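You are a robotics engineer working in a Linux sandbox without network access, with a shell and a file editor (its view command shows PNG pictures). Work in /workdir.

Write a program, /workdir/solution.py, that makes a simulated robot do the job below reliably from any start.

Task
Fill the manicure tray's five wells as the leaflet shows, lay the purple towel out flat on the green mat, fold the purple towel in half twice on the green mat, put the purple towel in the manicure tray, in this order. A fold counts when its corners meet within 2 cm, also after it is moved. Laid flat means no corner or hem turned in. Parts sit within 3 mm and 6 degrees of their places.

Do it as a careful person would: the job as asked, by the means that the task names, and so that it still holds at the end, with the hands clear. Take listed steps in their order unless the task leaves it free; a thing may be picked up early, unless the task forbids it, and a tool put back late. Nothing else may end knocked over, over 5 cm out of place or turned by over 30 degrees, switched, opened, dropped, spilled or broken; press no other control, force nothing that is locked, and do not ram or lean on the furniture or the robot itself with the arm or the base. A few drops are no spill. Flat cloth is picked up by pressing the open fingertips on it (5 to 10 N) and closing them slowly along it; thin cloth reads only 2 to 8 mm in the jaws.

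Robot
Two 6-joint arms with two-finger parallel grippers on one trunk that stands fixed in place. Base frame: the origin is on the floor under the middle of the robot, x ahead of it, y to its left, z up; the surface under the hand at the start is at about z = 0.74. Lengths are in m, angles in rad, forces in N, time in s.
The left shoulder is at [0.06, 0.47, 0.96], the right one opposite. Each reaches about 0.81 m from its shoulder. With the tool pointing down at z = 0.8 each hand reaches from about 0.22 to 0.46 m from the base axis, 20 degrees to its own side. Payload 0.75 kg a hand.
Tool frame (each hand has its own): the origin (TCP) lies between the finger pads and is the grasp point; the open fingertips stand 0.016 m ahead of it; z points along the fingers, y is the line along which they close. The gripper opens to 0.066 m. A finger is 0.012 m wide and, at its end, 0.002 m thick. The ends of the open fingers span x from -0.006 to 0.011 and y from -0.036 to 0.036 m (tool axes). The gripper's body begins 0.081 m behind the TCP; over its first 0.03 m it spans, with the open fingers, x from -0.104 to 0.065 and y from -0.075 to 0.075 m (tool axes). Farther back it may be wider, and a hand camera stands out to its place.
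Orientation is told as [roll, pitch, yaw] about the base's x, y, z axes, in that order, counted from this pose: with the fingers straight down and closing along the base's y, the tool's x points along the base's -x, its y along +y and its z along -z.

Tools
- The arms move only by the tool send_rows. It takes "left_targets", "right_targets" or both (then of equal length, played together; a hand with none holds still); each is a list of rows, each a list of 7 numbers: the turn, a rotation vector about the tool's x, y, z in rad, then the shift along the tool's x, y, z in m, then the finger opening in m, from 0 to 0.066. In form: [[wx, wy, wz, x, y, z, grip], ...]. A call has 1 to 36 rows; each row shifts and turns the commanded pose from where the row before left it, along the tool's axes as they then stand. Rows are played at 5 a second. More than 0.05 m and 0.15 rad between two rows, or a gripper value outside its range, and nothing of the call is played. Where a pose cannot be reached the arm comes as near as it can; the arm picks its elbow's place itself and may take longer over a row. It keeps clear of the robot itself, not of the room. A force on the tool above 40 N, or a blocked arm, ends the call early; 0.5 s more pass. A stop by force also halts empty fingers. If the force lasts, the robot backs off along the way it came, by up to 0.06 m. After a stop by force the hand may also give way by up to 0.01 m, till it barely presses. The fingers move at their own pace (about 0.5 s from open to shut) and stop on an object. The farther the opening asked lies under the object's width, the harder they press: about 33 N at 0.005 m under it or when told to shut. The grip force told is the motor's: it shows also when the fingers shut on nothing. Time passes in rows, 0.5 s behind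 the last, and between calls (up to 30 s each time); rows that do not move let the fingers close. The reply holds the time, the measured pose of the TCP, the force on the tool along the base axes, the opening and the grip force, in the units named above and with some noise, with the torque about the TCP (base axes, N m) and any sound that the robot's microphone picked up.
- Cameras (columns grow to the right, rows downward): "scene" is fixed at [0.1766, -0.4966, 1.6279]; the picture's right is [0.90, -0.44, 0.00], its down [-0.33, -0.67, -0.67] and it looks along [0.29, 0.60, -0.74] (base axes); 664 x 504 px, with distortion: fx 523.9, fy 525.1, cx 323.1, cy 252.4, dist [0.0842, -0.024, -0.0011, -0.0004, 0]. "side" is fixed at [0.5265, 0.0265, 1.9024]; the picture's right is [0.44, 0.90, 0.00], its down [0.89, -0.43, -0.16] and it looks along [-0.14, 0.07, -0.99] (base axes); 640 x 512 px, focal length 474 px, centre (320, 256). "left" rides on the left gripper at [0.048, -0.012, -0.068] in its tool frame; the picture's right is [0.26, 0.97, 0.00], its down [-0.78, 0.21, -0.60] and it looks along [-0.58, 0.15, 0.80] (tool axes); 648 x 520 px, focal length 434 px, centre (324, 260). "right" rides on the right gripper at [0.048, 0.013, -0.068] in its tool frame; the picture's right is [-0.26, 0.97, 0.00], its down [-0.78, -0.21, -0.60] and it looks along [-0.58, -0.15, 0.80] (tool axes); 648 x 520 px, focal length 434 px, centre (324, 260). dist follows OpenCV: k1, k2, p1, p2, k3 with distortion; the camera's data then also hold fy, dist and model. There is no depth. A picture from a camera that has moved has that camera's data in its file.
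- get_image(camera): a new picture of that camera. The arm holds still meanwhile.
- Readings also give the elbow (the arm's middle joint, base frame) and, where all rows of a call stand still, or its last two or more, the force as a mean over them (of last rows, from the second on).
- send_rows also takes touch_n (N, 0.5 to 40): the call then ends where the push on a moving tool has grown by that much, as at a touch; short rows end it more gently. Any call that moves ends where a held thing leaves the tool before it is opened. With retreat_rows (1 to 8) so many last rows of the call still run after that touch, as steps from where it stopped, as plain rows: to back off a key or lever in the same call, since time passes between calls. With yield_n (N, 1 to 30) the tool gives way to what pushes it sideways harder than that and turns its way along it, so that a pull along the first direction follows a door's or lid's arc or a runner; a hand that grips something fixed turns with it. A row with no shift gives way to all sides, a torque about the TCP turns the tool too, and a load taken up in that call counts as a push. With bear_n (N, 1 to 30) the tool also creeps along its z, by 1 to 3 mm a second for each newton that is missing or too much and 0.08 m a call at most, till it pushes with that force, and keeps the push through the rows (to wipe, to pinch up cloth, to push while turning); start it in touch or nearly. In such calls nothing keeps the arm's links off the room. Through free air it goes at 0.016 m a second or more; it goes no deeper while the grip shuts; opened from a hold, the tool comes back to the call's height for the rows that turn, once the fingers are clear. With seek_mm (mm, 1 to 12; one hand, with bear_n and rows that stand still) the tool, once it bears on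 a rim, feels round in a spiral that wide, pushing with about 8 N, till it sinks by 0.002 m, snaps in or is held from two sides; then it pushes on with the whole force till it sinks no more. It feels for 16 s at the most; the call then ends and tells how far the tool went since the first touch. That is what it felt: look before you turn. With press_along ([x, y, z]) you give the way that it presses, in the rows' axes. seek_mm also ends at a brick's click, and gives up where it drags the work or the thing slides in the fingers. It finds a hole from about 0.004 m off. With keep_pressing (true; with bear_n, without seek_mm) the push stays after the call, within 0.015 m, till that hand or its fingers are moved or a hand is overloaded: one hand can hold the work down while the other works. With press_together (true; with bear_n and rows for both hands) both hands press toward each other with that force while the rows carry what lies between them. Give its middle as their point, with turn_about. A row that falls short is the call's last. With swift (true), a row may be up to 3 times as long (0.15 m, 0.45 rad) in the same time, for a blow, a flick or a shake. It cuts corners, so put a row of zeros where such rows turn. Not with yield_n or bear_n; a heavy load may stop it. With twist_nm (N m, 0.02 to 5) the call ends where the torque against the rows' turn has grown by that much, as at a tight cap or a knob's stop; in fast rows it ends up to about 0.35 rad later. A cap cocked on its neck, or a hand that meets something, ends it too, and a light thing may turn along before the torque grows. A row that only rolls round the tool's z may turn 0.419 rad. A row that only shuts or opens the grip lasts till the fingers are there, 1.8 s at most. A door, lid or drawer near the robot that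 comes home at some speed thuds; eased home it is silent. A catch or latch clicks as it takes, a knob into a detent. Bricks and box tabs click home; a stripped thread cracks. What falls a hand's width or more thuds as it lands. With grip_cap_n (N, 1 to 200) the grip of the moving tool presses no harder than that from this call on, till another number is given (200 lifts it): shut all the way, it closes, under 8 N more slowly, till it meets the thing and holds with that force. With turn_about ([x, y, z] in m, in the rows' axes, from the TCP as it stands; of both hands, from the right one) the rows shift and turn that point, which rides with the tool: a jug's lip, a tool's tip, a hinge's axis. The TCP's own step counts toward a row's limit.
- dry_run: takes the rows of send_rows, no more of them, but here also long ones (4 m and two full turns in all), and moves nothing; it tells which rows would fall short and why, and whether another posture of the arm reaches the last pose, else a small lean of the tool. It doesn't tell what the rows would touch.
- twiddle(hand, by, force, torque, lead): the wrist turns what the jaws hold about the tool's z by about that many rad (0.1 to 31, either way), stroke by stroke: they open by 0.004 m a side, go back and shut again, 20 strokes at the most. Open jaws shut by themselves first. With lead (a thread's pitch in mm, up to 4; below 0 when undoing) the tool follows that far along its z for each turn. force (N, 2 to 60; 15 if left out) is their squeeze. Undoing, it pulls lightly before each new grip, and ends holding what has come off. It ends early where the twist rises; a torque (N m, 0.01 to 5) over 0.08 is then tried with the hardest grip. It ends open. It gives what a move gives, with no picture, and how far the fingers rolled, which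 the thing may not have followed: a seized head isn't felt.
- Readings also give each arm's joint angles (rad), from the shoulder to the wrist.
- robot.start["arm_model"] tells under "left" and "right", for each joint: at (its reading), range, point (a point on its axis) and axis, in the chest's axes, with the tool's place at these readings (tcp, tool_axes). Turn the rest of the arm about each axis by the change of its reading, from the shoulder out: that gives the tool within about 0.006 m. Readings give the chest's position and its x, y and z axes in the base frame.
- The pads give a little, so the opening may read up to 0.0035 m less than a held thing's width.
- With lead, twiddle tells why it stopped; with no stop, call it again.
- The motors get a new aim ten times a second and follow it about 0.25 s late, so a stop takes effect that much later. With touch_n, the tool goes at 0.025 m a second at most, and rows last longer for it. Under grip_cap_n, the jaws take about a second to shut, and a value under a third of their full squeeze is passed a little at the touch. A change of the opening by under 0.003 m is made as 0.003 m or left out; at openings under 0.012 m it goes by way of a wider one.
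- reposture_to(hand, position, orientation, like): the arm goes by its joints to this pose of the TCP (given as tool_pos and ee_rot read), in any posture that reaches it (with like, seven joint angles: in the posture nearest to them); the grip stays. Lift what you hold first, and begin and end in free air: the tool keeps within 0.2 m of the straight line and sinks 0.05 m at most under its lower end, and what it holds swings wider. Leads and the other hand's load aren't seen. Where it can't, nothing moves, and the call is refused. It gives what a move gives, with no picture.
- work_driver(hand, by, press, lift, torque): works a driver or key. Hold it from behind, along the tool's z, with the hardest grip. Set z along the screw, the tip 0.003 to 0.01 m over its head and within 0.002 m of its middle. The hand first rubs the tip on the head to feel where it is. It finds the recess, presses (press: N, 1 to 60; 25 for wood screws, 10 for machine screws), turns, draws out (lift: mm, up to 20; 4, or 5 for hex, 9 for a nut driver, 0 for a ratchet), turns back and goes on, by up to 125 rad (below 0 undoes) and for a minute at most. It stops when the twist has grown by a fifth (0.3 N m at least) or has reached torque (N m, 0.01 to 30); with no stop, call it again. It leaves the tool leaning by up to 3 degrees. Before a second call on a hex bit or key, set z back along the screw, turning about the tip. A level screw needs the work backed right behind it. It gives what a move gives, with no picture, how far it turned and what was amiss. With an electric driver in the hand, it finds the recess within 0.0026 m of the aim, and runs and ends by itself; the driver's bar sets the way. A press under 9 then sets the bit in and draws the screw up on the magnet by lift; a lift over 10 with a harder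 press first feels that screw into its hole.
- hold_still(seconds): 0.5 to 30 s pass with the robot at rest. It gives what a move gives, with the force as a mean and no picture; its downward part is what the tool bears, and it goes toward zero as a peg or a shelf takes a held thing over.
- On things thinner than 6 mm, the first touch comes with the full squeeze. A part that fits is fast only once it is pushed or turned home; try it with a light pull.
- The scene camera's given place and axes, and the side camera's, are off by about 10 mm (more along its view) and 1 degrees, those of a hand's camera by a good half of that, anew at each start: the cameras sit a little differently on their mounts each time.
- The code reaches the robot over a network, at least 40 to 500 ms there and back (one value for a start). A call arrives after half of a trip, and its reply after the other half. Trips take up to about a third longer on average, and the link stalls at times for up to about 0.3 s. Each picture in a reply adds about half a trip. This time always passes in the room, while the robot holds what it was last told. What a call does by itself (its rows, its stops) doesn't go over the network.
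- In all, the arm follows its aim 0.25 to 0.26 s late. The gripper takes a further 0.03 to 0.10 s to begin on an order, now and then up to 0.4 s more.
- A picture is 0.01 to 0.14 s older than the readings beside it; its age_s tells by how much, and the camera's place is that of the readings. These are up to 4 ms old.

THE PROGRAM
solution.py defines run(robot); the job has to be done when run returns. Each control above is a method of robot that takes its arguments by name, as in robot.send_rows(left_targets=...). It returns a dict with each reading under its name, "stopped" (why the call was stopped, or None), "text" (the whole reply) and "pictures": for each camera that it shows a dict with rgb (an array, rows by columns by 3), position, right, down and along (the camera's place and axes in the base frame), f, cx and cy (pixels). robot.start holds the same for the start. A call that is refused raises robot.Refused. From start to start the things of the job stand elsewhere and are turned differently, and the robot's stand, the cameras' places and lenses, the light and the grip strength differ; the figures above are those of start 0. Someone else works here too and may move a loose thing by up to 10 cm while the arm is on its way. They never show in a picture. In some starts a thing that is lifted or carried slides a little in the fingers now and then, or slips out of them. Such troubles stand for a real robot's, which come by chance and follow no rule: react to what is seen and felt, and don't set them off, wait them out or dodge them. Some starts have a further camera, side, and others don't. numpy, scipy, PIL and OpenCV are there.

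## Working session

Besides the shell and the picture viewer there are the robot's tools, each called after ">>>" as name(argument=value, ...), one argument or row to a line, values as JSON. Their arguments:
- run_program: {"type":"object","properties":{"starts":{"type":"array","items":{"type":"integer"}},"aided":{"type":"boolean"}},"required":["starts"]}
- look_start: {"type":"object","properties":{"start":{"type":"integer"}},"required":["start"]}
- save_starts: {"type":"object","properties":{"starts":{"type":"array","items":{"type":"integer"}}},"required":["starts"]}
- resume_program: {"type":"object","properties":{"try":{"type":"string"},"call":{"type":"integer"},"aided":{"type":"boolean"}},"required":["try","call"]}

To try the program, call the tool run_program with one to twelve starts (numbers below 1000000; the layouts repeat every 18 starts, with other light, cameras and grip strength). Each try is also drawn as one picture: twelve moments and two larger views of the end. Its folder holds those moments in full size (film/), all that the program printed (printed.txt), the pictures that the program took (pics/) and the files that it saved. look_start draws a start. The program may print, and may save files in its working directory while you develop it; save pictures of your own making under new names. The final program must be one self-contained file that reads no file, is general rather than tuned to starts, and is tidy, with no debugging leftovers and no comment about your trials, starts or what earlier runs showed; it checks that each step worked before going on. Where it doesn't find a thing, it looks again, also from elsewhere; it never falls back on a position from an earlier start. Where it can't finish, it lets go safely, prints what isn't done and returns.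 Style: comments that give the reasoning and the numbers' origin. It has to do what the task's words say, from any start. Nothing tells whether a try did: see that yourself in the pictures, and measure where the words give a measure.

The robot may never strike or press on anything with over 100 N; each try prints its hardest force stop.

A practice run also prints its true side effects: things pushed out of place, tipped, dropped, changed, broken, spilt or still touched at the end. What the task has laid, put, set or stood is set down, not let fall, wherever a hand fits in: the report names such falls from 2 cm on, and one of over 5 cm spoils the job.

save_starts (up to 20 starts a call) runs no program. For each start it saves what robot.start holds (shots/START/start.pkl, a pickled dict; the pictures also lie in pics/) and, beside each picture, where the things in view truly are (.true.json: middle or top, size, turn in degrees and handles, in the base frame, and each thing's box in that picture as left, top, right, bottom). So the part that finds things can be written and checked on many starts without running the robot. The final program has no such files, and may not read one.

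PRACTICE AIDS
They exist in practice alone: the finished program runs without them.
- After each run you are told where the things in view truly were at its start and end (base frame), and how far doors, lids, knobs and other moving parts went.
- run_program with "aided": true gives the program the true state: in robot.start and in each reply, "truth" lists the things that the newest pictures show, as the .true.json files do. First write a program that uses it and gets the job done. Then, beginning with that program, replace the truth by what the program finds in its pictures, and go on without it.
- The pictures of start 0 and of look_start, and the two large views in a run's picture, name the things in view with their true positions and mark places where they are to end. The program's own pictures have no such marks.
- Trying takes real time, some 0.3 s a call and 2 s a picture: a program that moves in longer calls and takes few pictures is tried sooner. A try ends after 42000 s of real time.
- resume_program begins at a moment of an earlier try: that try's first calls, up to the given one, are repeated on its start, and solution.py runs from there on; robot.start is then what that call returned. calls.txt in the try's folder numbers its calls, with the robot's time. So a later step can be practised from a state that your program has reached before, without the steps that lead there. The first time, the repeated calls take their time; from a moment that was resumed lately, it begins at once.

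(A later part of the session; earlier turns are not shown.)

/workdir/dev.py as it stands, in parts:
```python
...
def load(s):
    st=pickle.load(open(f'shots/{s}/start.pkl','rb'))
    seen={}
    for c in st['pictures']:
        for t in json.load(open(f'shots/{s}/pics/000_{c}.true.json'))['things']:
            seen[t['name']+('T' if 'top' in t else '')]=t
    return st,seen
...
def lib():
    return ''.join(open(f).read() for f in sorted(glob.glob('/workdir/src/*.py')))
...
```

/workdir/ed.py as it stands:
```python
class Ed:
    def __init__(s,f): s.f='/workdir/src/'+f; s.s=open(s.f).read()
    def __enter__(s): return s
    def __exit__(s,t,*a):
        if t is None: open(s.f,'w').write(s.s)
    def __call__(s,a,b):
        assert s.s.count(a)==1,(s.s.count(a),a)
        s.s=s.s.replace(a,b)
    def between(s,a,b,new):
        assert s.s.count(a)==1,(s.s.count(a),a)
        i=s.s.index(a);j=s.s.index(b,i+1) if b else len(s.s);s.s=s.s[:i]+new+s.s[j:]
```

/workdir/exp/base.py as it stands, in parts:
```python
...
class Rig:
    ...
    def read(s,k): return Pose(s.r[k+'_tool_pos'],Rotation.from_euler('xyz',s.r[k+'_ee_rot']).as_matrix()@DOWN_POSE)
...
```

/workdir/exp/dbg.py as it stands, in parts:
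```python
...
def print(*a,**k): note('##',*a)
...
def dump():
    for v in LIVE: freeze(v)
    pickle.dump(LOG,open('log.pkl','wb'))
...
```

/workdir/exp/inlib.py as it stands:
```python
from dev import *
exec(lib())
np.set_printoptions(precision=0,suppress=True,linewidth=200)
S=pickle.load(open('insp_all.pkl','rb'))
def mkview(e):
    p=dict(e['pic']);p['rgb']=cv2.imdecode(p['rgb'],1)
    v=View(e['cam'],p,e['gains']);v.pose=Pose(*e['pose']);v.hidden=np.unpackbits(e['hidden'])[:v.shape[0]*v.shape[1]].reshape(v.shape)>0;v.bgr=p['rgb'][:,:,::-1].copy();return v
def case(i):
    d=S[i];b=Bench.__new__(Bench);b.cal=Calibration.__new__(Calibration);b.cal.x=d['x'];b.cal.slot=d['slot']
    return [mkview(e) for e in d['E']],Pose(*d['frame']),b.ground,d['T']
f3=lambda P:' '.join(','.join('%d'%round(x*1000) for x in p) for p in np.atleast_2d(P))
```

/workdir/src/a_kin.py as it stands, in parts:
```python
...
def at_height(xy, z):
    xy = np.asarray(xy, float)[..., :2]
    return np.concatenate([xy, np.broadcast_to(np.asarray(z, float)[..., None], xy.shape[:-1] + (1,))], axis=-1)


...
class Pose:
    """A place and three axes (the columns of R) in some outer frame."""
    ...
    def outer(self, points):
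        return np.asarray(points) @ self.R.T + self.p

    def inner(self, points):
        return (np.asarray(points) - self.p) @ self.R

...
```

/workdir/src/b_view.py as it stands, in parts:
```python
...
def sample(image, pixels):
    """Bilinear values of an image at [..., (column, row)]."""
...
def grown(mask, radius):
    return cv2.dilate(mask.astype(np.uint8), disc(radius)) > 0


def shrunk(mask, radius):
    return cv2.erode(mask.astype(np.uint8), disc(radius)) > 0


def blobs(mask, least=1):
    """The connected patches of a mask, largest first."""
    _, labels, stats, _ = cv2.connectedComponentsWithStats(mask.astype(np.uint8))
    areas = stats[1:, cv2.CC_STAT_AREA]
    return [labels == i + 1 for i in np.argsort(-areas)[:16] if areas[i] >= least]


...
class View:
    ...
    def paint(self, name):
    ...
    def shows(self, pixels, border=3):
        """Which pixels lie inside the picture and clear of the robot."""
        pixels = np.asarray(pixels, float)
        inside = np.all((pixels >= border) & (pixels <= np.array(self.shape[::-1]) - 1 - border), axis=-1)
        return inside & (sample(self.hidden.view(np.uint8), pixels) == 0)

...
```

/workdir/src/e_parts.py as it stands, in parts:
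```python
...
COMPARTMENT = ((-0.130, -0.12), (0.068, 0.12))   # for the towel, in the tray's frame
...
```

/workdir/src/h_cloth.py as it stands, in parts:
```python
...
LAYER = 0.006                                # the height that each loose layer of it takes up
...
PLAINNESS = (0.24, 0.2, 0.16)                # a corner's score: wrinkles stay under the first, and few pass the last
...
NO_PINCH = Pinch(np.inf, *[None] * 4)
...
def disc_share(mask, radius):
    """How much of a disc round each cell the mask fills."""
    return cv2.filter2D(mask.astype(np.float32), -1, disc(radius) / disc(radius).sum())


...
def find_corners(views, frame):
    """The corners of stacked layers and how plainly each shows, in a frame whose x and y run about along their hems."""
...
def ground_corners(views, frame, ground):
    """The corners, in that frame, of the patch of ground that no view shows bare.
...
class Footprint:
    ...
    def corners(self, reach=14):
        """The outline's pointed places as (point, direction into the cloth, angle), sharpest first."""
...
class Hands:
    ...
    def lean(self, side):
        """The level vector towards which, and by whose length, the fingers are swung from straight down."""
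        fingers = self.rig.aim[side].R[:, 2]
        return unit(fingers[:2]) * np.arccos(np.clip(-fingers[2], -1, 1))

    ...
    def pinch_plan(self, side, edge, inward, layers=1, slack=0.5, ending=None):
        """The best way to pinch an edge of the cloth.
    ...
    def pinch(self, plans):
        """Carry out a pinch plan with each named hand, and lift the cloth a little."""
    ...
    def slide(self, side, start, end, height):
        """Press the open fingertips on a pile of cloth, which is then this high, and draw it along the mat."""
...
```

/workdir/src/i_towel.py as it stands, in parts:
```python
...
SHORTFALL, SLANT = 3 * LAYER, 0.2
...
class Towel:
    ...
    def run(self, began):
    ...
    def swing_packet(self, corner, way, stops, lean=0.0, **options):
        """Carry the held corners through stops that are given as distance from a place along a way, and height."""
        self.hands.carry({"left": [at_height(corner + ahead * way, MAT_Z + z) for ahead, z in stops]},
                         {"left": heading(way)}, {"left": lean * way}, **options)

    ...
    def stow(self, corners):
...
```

View /workdir/v/m.png

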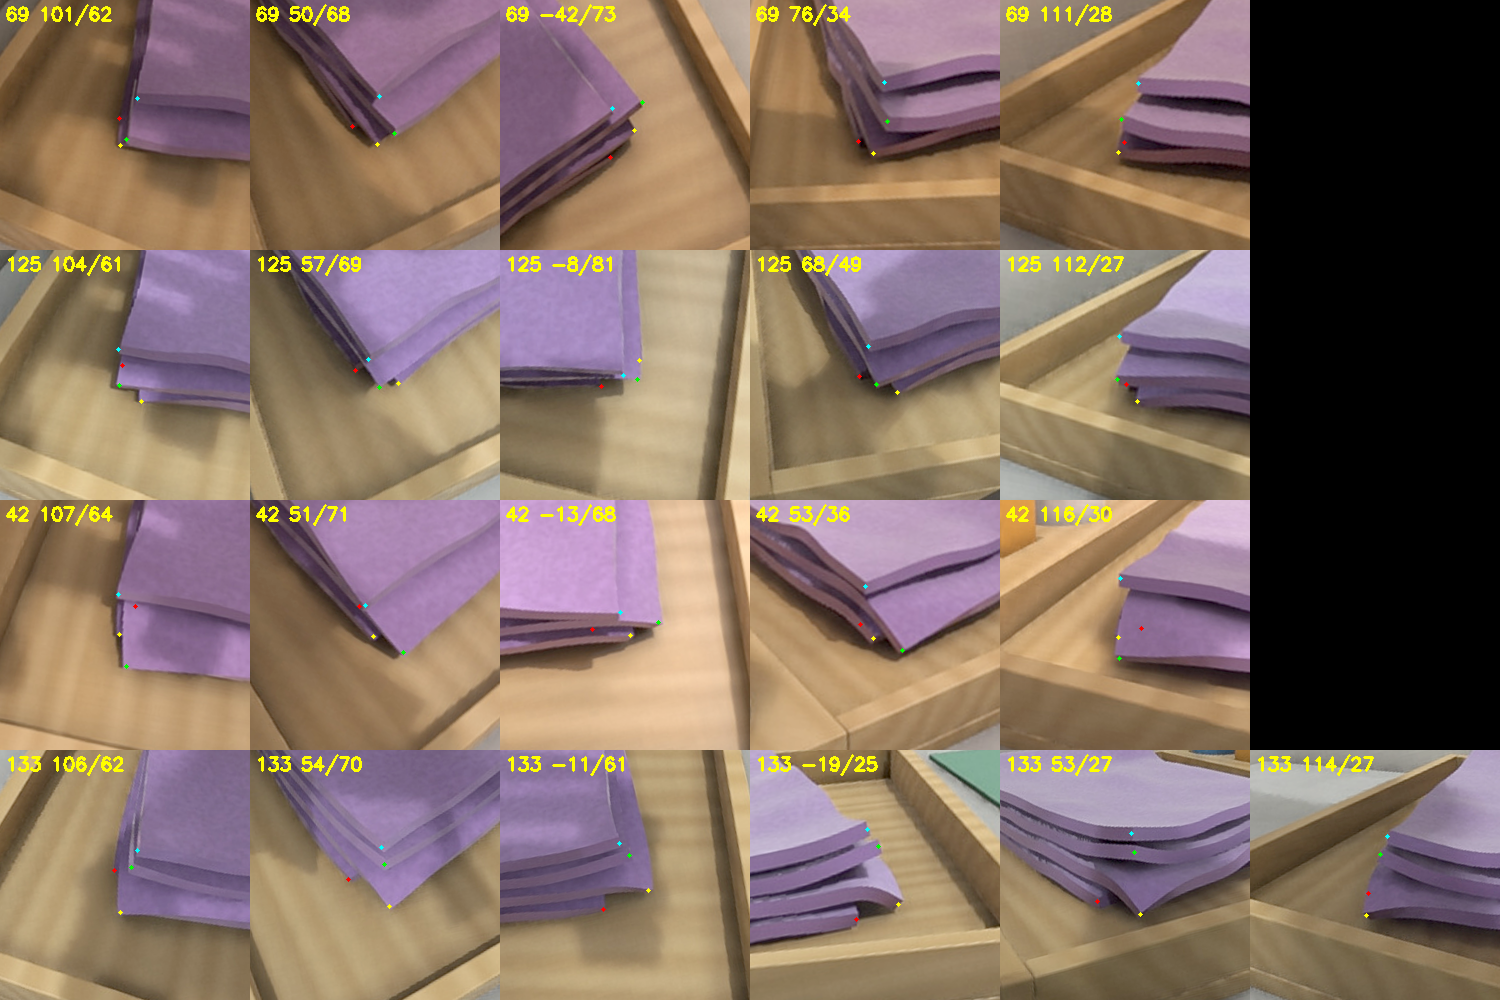

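```bash
cd /workdir; python3 - <<'E'
from ed import Ed
with Ed('h_cloth.py') as r:
    r("""def wedge_scores(view, patch):
""","""def blueness(view, pixels):
    \"\"\"Even in the shade and in the ground's glow the cloth has more blue than green; mat and wood have less.\"\"\"
    return ndimage.gaussian_filter(sample(view.rgb, pixels) @ [0.0, -1.05, 1.0], 1.0)


def wedge_scores(view, patch):
""")
    r("""    cloth, shown = ndimage.binary_fill_holes(cloth), view.shows(pixels)
""","""    cloth, shown = ndimage.binary_fill_holes(shrunk(grown(cloth | (blueness(view, pixels) > 0), CL), CL)), view.shows(pixels)
""")
    r.between("        # Even in the shade and in the ground's glow","    patches = blobs(grown(shrunk((np.min","""        votes.append((view.shows(pixels) & shrunk(clear, 4)) * np.sign(blueness(view, pixels)))
""")
E
grep -n -A3 "^def shrunk\|^def grown" src/*.py | cut -c1-150
cat > exp/in14.py <<'E'
exec(open('exp/inlib.py').read());CL=int(os.environ.get('CL',4));cv2.setNumThreads(1)
O=[]
for i in range(len(S)):
    vs,fr,g,T=case(i);W=fr.outer(T)
    fr=Pose(at_height(fr.p,g(fr.outer([.04,.04,0]))[2]+3*LAYER),fr.R);T=fr.inner(W)
    O.append(dict(i=i,tray=fr.p[1]>.3,T=T,G=ground_corners(vs,fr,g),F=find_corners(vs[:3],fr)))
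pickle.dump(O,open('/tmp/in14_%d.pkl'%CL,'wb'))
E
cat > exp/in15.py <<'E'
from dev import *
exec(lib())
f3=lambda P:' '.join(','.join('%d'%round(x*1000) for x in p) for p in np.atleast_2d(P))
def judge(o):
    (candidates,plainness),lowest=o['F'],o['G']
    for least in PLAINNESS:
        found = candidates[plainness > least]
        upper = found[found[:, 2] > -2 * LAYER]
        upper = upper[np.argsort(upper @ [0.7, 0.7, 1.0]), :2]
        lower = np.vstack([found[found[:, 2] <= -2 * LAYER, :2], lowest])
        if len(upper) > 1 and len(lower) and upper[-1, 1] + lower[:, 1].max() - 2 * upper[:-1, 1].min() > SHORTFALL / 2: break
    else: return 99
    peeps = np.vstack([lowest, found[found[:, 2] < -1.5 * LAYER, :2]]) @ [-1, 1]
    if o['tray'] and not any(peep > peeps.min() + 0.003 for peep in peeps[:len(lowest)]): return 88
    return pdist(np.vstack([upper,lower])).max()*1000
O=pickle.load(open('/tmp/in14_%s.pkl'%os.environ.get('CL',4),'rb'));R=[]
for o in O:
    m=judge(o);t=pdist(o['T'][:,:2]).max()*1000;R.append(('T' if o['tray'] else 'm','acc' if m<19 else 'rej','good' if t<20 else 'bad'))
    if (m<19)!=(t<20) or (o['tray'] and m<23 and t>18.5): print('%d%s t%.1f m%.1f;'%(o['i'],R[-1][0],t,m),end=' ')
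print('\n',sorted(collections.Counter(R).items()))
E
export OMP_NUM_THREADS=1; time (CL=3 python3 - < exp/in14.py & CL=6 python3 - < exp/in14.py; wait); CL=3 python3 - < exp/in15.py; CL=6 python3 - < exp/in15.py
```

```text
src/b_view.py:34:def grown(mask, radius):
src/b_view.py-35-    return cv2.dilate(mask.astype(np.uint8), disc(radius)) > 0
src/b_view.py-36-
src/b_view.py-37-
src/b_view.py:38:def shrunk(mask, radius):
src/b_view.py-39-    return cv2.erode(mask.astype(np.uint8), disc(radius)) > 0
src/b_view.py-40-
src/b_view.py-41-
1m t18.8 m24.8; 2T t18.9 m22.4; 10m t26.6 m18.4; 11m t17.0 m19.1; 14T t21.2 m21.3; 16m t18.7 m19.3; 17m t20.1 m15.1; 18m t19.1 m20.7; 20T t18.1 m88.0; 21m t18.6 m19.9; 22T t19.7 m26.3; 29T t14.9 m88.0; 30m t17.3 m19.2; 46m t18.2 m19.6; 49T t18.7 m88.0; 53m t18.4 m47.8; 54T t18.8 m18.6; 59m t20.0 m19.0; 60m t18.1 m19.4; 77m t18.4 m20.2; 92m t21.5 m14.8; 93T t22.0 m22.5; 98m t17.0 m19.5; 102m t19.4 m26.7; 104m t17.0 m58.5; 105m t27.3 m14.6; 111T t18.1 m19.4; 114m t18.4 m19.1; 115T t19.2 m99.0; 117m t19.0 m19.0; 119m t19.0 m19.6; 120T t15.3 m88.0; 126m t22.2 m12.5; 127T t21.4 m20.6; 136T t19.1 m20.0; 140T t19.4 m16.3; 143T t18.4 m19.2; 144m t19.7 m19.7; 145m t19.9 m58.1; 146T t18.9 m99.0; 154T t8.0 m88.0; 157m t19.8 m21.4; 
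 [(('T', 'acc', 'good'), 20), (('T', 'rej', 'bad'), 16), (('T', 'rej', 'good'), 12), (('m', 'acc', 'bad'), 5), (('m', 'acc', 'good'), 50), (('m', 'rej', 'bad'), 35), (('m', 'rej', 'good'), 20)]
1m t18.8 m24.8; 2T t18.9 m22.4; 10m t26.6 m18.4; 11m t17.0 m19.1; 14T t21.2 m21.3; 16m t18.7 m19.3; 17m t20.1 m15.1; 18m t19.1 m20.7; 20T t18.1 m88.0; 21m t18.6 m19.9; 22T t19.7 m26.3; 29T t14.9 m88.0; 30m t17.3 m19.2; 46m t18.2 m19.6; 49T t18.7 m88.0; 53m t18.4 m51.9; 54T t18.8 m18.6; 59m t20.0 m19.0; 60m t18.1 m19.4; 77m t18.4 m20.2; 92m t21.5 m14.8; 93T t22.0 m22.5; 98m t17.0 m19.5; 102m t19.4 m26.7; 104m t17.0 m58.5; 105m t27.3 m14.6; 114m t18.4 m19.1; 115T t19.2 m99.0; 117m t19.0 m19.0; 119m t19.0 m19.6; 120T t15.3 m88.0; 126m t22.2 m12.5; 127T t21.4 m20.6; 136T t19.1 m20.0; 140T t19.4 m16.3; 144m t19.7 m19.7; 145m t19.9 m57.5; 146T t18.9 m99.0; 154T t8.0 m88.0; 157m t19.8 m21.4; 
 [(('T', 'acc', 'good'), 22), (('T', 'rej', 'bad'), 16), (('T', 'rej', 'good'), 10), (('m', 'acc', 'bad'), 5), (('m', 'acc', 'good'), 50), (('m', 'rej', 'bad'), 35), (('m', 'rej', 'good'), 20)]
real	1m59.894s
user	3m53.808s
sys	0m2.058s
```

```bash
cd /workdir; python3 - <<'E'
from ed import Ed
with Ed('h_cloth.py') as r:
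    r("""    cloth = ndimage.gaussian_filter(sample(view.paint("purple").view(np.uint8), pixels), 1.0) > 0.5
    cloth, shown = ndimage.binary_fill_holes(shrunk(grown(cloth | (blueness(view, pixels) > 0), CL), CL)), view.shows(pixels)
""","""    purple = ndimage.gaussian_filter(sample(view.paint("purple").view(np.uint8), pixels), 1.0) > 0.5
    cloth = shrunk(grown(purple | (blueness(view, pixels) > 0), 6), 6)   # closes the dark slits between the layers
    cloth, shown = ndimage.binary_fill_holes(cloth), view.shows(pixels)
""")
    r("""    share = disc_share(covered, 8)
""","""    # A square corner fills a quarter of a disc round it, and a straight hem a half.
    share = disc_share(covered, 8)
""")
with Ed('i_towel.py') as r:
    r("""# layers by a third of that, which shares the shortfall out between the strip's two ends.
SHORTFALL, SLANT = 3 * LAYER, 0.2
""","""# layers by about half of that, which shares the shortfall out between the strip's two ends.
SHORTFALL, SLANT = 3 * LAYER, 0.33
""")
    r("""        \"\"\"Pinches just inside the middles of the short hems.\"\"\"
""","""        \"\"\"Pinches at the middles of the short hems, far enough inside for both askew fingertips to be on the cloth.

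        They are 4 mm on the near side, since the far half ends on top and has the bend of the fold to go round.
        \"\"\"
""")
    r("""        \"\"\"Bring the strip's left end over onto its right one. Returns the packet.\"\"\"
        def carry(*stops):
""","""        \"\"\"Bring the strip's left end over onto its right one. Returns the packet.\"\"\"
        def carry(*stops):
            \"\"\"Each stop gives the offset across the strip, the share of the way still to go, the height and the lean.\"\"\"
""")
    r("""        hands.pinch({side: hands.pinch_plan(side, corners[3] + 0.053 * away, -along, 2, 0.1)})
        inset = 0.051 * away + 0.059 * along
""","""        # Held a third of the way across, the end keeps its loose corners near the fingers and yet hangs square.
        hands.pinch({side: hands.pinch_plan(side, corners[3] + 0.053 * away, -along, 2, 0.1)})
        inset = 0.051 * away + 0.059 * along   # the nip stops short by the cloth that unrolls from the opening jaws
""")
    r("""        carry((0, 0.93, 0.06, 0.3), (0.003, 0.8, 0.09, 0.6), (0.01, 0.6, 0.12, 0.6), (0.015, 0.45, 0.15, 0.5),
              (0.015, 0.33, 0.165, 0.4))
""","""        # The arc is lower than half the strip's length, so the lower half is not lifted or pulled.
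        carry((0, 0.93, 0.06, 0.3), (0.003, 0.8, 0.09, 0.6), (0.01, 0.6, 0.12, 0.6), (0.015, 0.45, 0.15, 0.5),
              (0.015, 0.33, 0.165, 0.4))
        # It may have crept all the same, so the corners to be met are looked at again.
""")
    r("carry((0.012, 0.17, 0.13, 0.2), (0.006, 0.06, 0.08, 0), (0, 0.015, 0.05, 0))",
      "# Coming in from the near side draws the arch out of the held hem.\n        carry((0.012, 0.17, 0.13, 0.2), (0, 0.06, 0.08, 0), (-0.006, 0.015, 0.05, 0))")
    r("""        self.hands.slide("left", start, end, 0.016)
""","""        self.hands.slide("left", start, end, 0.016)   # four pressed layers
""")
    r("""        if plan is not NO_PINCH:
            plan = plan._replace""","""        if plan is not NO_PINCH:   # the inner fingertip gives way a little, so the outer one gets under the bottom layer
            plan = plan._replace""")
    r("""        self.swing_packet(corner, way, [(0.105, 0.12)], step=0.018)
""","""        # The corners peel back along the packet's 25 cm diagonal as they rise, so that nothing is dragged.
        self.swing_packet(corner, way, [(0.105, 0.12)], step=0.018)
""")
    r("""        self.swing_packet(corner, way, [(0.23, 0.22),""","""        # This is the lift run backwards; the nip stops short of the place by the cloth that is in the jaws.
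        self.swing_packet(corner, way, [(0.23, 0.22),""")
    r("""    def stow(self, corners):
""","""    def stow(self, corners):
        \"\"\"Put the packet in the tray if its corners meet, and see that they still do there.\"\"\"
""")
    r("""*COMPARTMENT).max() > 0.015:
""","""*COMPARTMENT).max() > 0.015:   # it may lean on the brim
""")
E
cat src/*.py > /tmp/final.py; awk 'length>126{print FILENAME": "FNR": "length}' src/*.py; python3 - <<'E'
import re,ast
s=open('/tmp/final.py').read();t=ast.parse(s)
names=set()
for n in ast.walk(t):
    if isinstance(n,(ast.FunctionDef,ast.ClassDef)): names.add(n.name)
    if isinstance(n,ast.Name) and isinstance(n.ctx,ast.Store): names.add(n.id)
    if isinstance(n,ast.Attribute) and isinstance(n.ctx,ast.Store): names.add(n.attr)
    if isinstance(n,ast.alias): names.add(n.asname or n.name)
print([n for n in names if len(re.findall(r'\b'+n+r'\b',s))<2])
print(re.findall(r'.*\b(?:trial|tries|run[s]? showed|start \d|layout|truth|debug|TODO)\b.*',s))
E
sed -n 1,60p src/a_kin.py; cat exp/mock.py | head -50; ls exp/*mock*
```

```text
src/d_rig.py: 126: 127
src/h_cloth.py: 233: 129
src/h_cloth.py: 254: 127
src/i_towel.py: 405: 130
['__matmul__']
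[]
import collections
import contextlib
import itertools
import time

import cv2
import numpy as np
from scipy import ndimage
from scipy.spatial import cKDTree
from scipy.spatial.distance import cdist, pdist
from scipy.spatial.transform import Rotation

# ======================================================================================
# Geometry and kinematics
# ======================================================================================

TABLE_Z = 0.74                          # from the robot's data sheet
MAT_Z = TABLE_Z + 0.003                 # the mat is 3 mm thick
OPEN = 0.066                            # widest opening of the jaws
TIP = 0.016                             # the fingertips stand this far ahead of the TCP
UP = np.array([0.0, 0.0, 1.0])
DOWN_POSE = np.diag([-1.0, 1.0, -1.0])  # tool axes when ee_rot reads zero

# Link lengths and joint ranges, taken from robot.start["arm_model"].
SHOULDER = {"left": np.array([0.06, 0.47, 0.96]), "right": np.array([0.06, -0.47, 0.96])}
MIRROR = {"left": -1.0, "right": 1.0}   # the left arm counts its three roll joints backwards
UPPER_ARM = np.array([0.0596, 0.0, 0.3])
FOREARM = 0.3
HAND = 0.1997
# The elbow (straight at 0.2) and the wrist (straight at 0) are kept bent, off their singularities,
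# and the forearm is not rolled over.
JOINT_LOW = np.array([-3.0, -1.78, 0.30, -1.8, 0.22, -3.0])
JOINT_HIGH = np.array([3.0, 1.205, 3.05, 1.8, 2.17, 3.0])
RESERVE = np.array([0, 0, 0, 0.6, 0.06, 0.1])   # planned poses leave this much more for corrections


def unit(v):
    v = np.asarray(v, float)
    return v / np.maximum(np.linalg.norm(v, axis=-1, keepdims=True), 1e-12)


def norm(v):
    return np.linalg.norm(v, axis=-1)


def wrap(angle, period=2 * np.pi):
    return (angle + period / 2) % period - period / 2


def heading(v):
    return np.arctan2(v[1], v[0])


def towards(angle):
    return np.array([np.cos(angle), np.sin(angle)])


def left_of(v):
    v = np.asarray(v, float)
    return np.stack([-v[..., 1], v[..., 0]], axis=-1)
from dev import *
import time,sys,traceback
exec(lib());ATTEMPTS=1
np.set_printoptions(precision=3,suppress=True,linewidth=200)
class Fake:
    class Refused(Exception): pass
    def __init__(s,st):
        s.start=st;s.r={k:v for k,v in st.items() if k!='pictures'};s.p={k:read_pose(st,k) for k in SHOULDER};s.t=0;s.worst={};s.tag=''
    def send_rows(s,**kw):
        n=0;T={k:kw[k+'_targets'] for k in SHOULDER if k+'_targets' in kw};n=len(next(iter(T.values())))
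        tag='/'.join(f.name for f in traceback.extract_stack()[1:-3])[-45:]
        for i in range(n):
            for k in T:
                r=np.array(T[k][i]);assert norm(r[:3])<=.15 and norm(r[3:6])<=.05 and 0<=r[6]<=.066,r
                q0=joints_for(k,s.p[k]);s.p[k]=s.p[k]@Pose(r[3:6],turn(r[:3]));s.r[k+'_width']=max(r[6],.008)
                q=joints_for(k,s.p[k])
                for nm,val,lim in(('room',B.room(k,s.p[k],r[6],['tray'],True),.004),('jump',-abs(q-q0).max(),-.7),('reach',reachable(k,s.p[k],-.004,RESERVE+.01)*1.,.5),('apart',B.apart(k,s.p[k],s.p[OTHER[k]]),.04)):
                    if val<lim: s.worst[nm,k,tag]=min(s.worst.get((nm,k,tag),9),round(float(val),3))
                s.r[k+'_joint angles']=np.insert(q,2,0);s.r[k+'_tool_pos']=s.p[k].p;s.r[k+'_ee_rot']=Rotation.from_matrix(s.p[k].R@DOWN_POSE).as_euler('xyz')
        s.t+=n/5+.6;s.r['stopped']=None;return dict(s.r)
    def reposture_to(s,**k): s.r['stopped']=None;return dict(s.r)
    def get_image(s,camera): return s.start
def shape(P):
    f=Footprint.__new__(Footprint);f.views=[];f.z=MAT_Z;f.grid=Grid(*WORK_AREA,.002);m=np.zeros(f.grid.shape,np.uint8)
    cv2.fillPoly(m,[f.grid.cells(np.array(P)).round().astype(np.int32)],1);f.mask=m>0;f.area=m.sum()*4e-6;f.middle=f.grid.xy[f.mask].mean(0);f.outline=f.grid.points(outlines(f.mask,1.)[0][0]);return f
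def box(x0,x1,y0,y1): return shape([[x0,y0],[x1,y0],[x1,y1],[x0,y1]])
Bench.register=Bench.tray_in_place=lambda s,v:True
MM=[]
def ground_corners(v,f,g):
    print('   views',*['%s%d/%d/%d'%(w.camera[0],np.degrees(heading(-f.inner(p))),np.degrees(np.arcsin(unit(f.inner(p)+[0,0,.018])[2])),norm(f.inner(p))*1000) for w,p in zip(v,CAM[-len(v):])]);return np.array([[.002,.006],[.002,.001]])
CAM=[];_lk=Rig.look
def look(s,k,p=None):
    if k in SHOULDER: CAM.append((s.aim[k]@s.cal.mount[k]).p)
    return _lk(s,k,p)
Rig.look=look
def find_corners(v,f): return np.array([[0,0,0],[0,.004,-.004],[.003,MM.pop(0),.01]]),np.ones(3)
Footprint.covers0=Footprint.covers;Footprint.covers=lambda s,p:s.covers0(p) if np.ndim(p)>1 else False
for st_i in map(int,os.environ['S'].split()):
    st,seen=load(st_i);rb=Fake(st);rig=Rig(rb);B=Bench(rig);t0=time.time()
    mx,my=seen['green matT']['top'][:2];tr=seen['manicure tray']
    rig.cal.put('mat',np.array([mx,my,0]));rig.cal.put('tray',np.r_[tr['centre'][:2],np.radians(tr['yaw'])])
    B.places={p:B.tray@p.well for p in PARTS}
    T=Towel(B);T.last_seen=np.array(seen['purple towel']['centre']);far=min(mx+.146,.685);y=my-.01;e=my-.185;x1=max(mx-.025,.46);sg=(-1)**st_i
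    W=np.array([[.06,.24],[-.15,.05],[-.11,.01],[-.17,-.07],[.06,-.22]])*[1,sg]+[mx,.04]
    Footprint.hem_share=lambda s,a,b:float(min(norm(a-W[3]),norm(b-W[3]))<.02 or s.area>.1)
    c=B.tray.outer([[x,yy,0] for x,yy in((-.105,-.1),(.043,-.1),(.043,.1),(-.105,.1))])[:,:2]
    Q=[shape(np.array(seen['purple towel']['corners'])[:,:2]),shape(W),box(far-.26,far,y-.198,y+.198),box(far-.293,far,y-.198,y+.198),box(x1-.137,x1+.01,my-.19,my+.213),box(x1-.137,x1+.01,e,e+.2),box(x1-.137,x1+.01,my+.02,my+.22),shape(c)]
    x=T.open_ground[0]
    Q2=[shape([[x,.03*g],[x-.08,-.07*g],[x,-.25*g],[x+.08,-.07*g]]) for g in(1,-1)]+[box(x1-.137,x1+.01,e,e+.2)]*4
    def see(spots,d=.4,z=0): T.hands.glance(np.array(spots),[],d);return Q.pop(0)
exp/mock.py
exp/mock2.py
```

```bash
cd /workdir && wc -l src/*.py && awk 'length>126{print FILENAME": "FNR": "length}' src/*.py && ls exp | tr '\n' ' '
```

```text
   182 src/a_kin.py
   220 src/b_view.py
   262 src/c_calib.py
   203 src/d_rig.py
   278 src/e_parts.py
   278 src/f_bench.py
   445 src/g_filling.py
   453 src/h_cloth.py
   408 src/i_towel.py
    25 src/j_job.py
  2754 total
src/d_rig.py: 126: 127
src/h_cloth.py: 233: 129
src/h_cloth.py: 254: 127
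src/i_towel.py: 405: 130
base.py cal1.pkl cal1.py cal2.py col.py dbg.py e1.py e10.py e11.py e12.py e13.py e14.py e15.py e16.py e17.py e18.py e19.py e2.py e20.py e21.py e22.py e23.py e24.py e3.py e4.py e5.py e6.py e7.py e8.py e9.py f2.py f3.py f4.py fh1.py fh2.py fh3.py fh4.py fhlib.py fing.py fing2.py fl.py go.py grip.py hold.py hold2.py hold3.py hold4.py in1.py in10.py in11.py in12.py in12lib.py in13.py in14.py in15.py in2.py in3.py in4.py in5.py in6.py in7.py in8.py in9.py inlib.py j1.py lab1.py lab2.py lab3.py lab4.py lab5.py lab6.py lag.py lb1.py lb2.py lb3.py lb4.py lb5.py lf.py lf2.py lift.py loc.py mc.py mc1.py mc2.py mc2lib.py mc3.py mc3lib.py mc4.py mc5.py mo1.py mo2.py mo3.py mock.py mock2.py mt.py mt2.py pk.py poses2.pkl poses6.pkl prof.py r1.py r2.py rect.py rect2.npy rect6.npy sc1.py t1.py t2.py t3.py t4.py t5.py t6.py t7.py t8.py ta.py tb.py tc.py v1.py vc.py vc2.py vd.py ve.py vf.py w.py w1.py w2.py w3.py w4.py w5.py w6.py wall.py wb1.py wb2.py wb3.py wedge.py 
```

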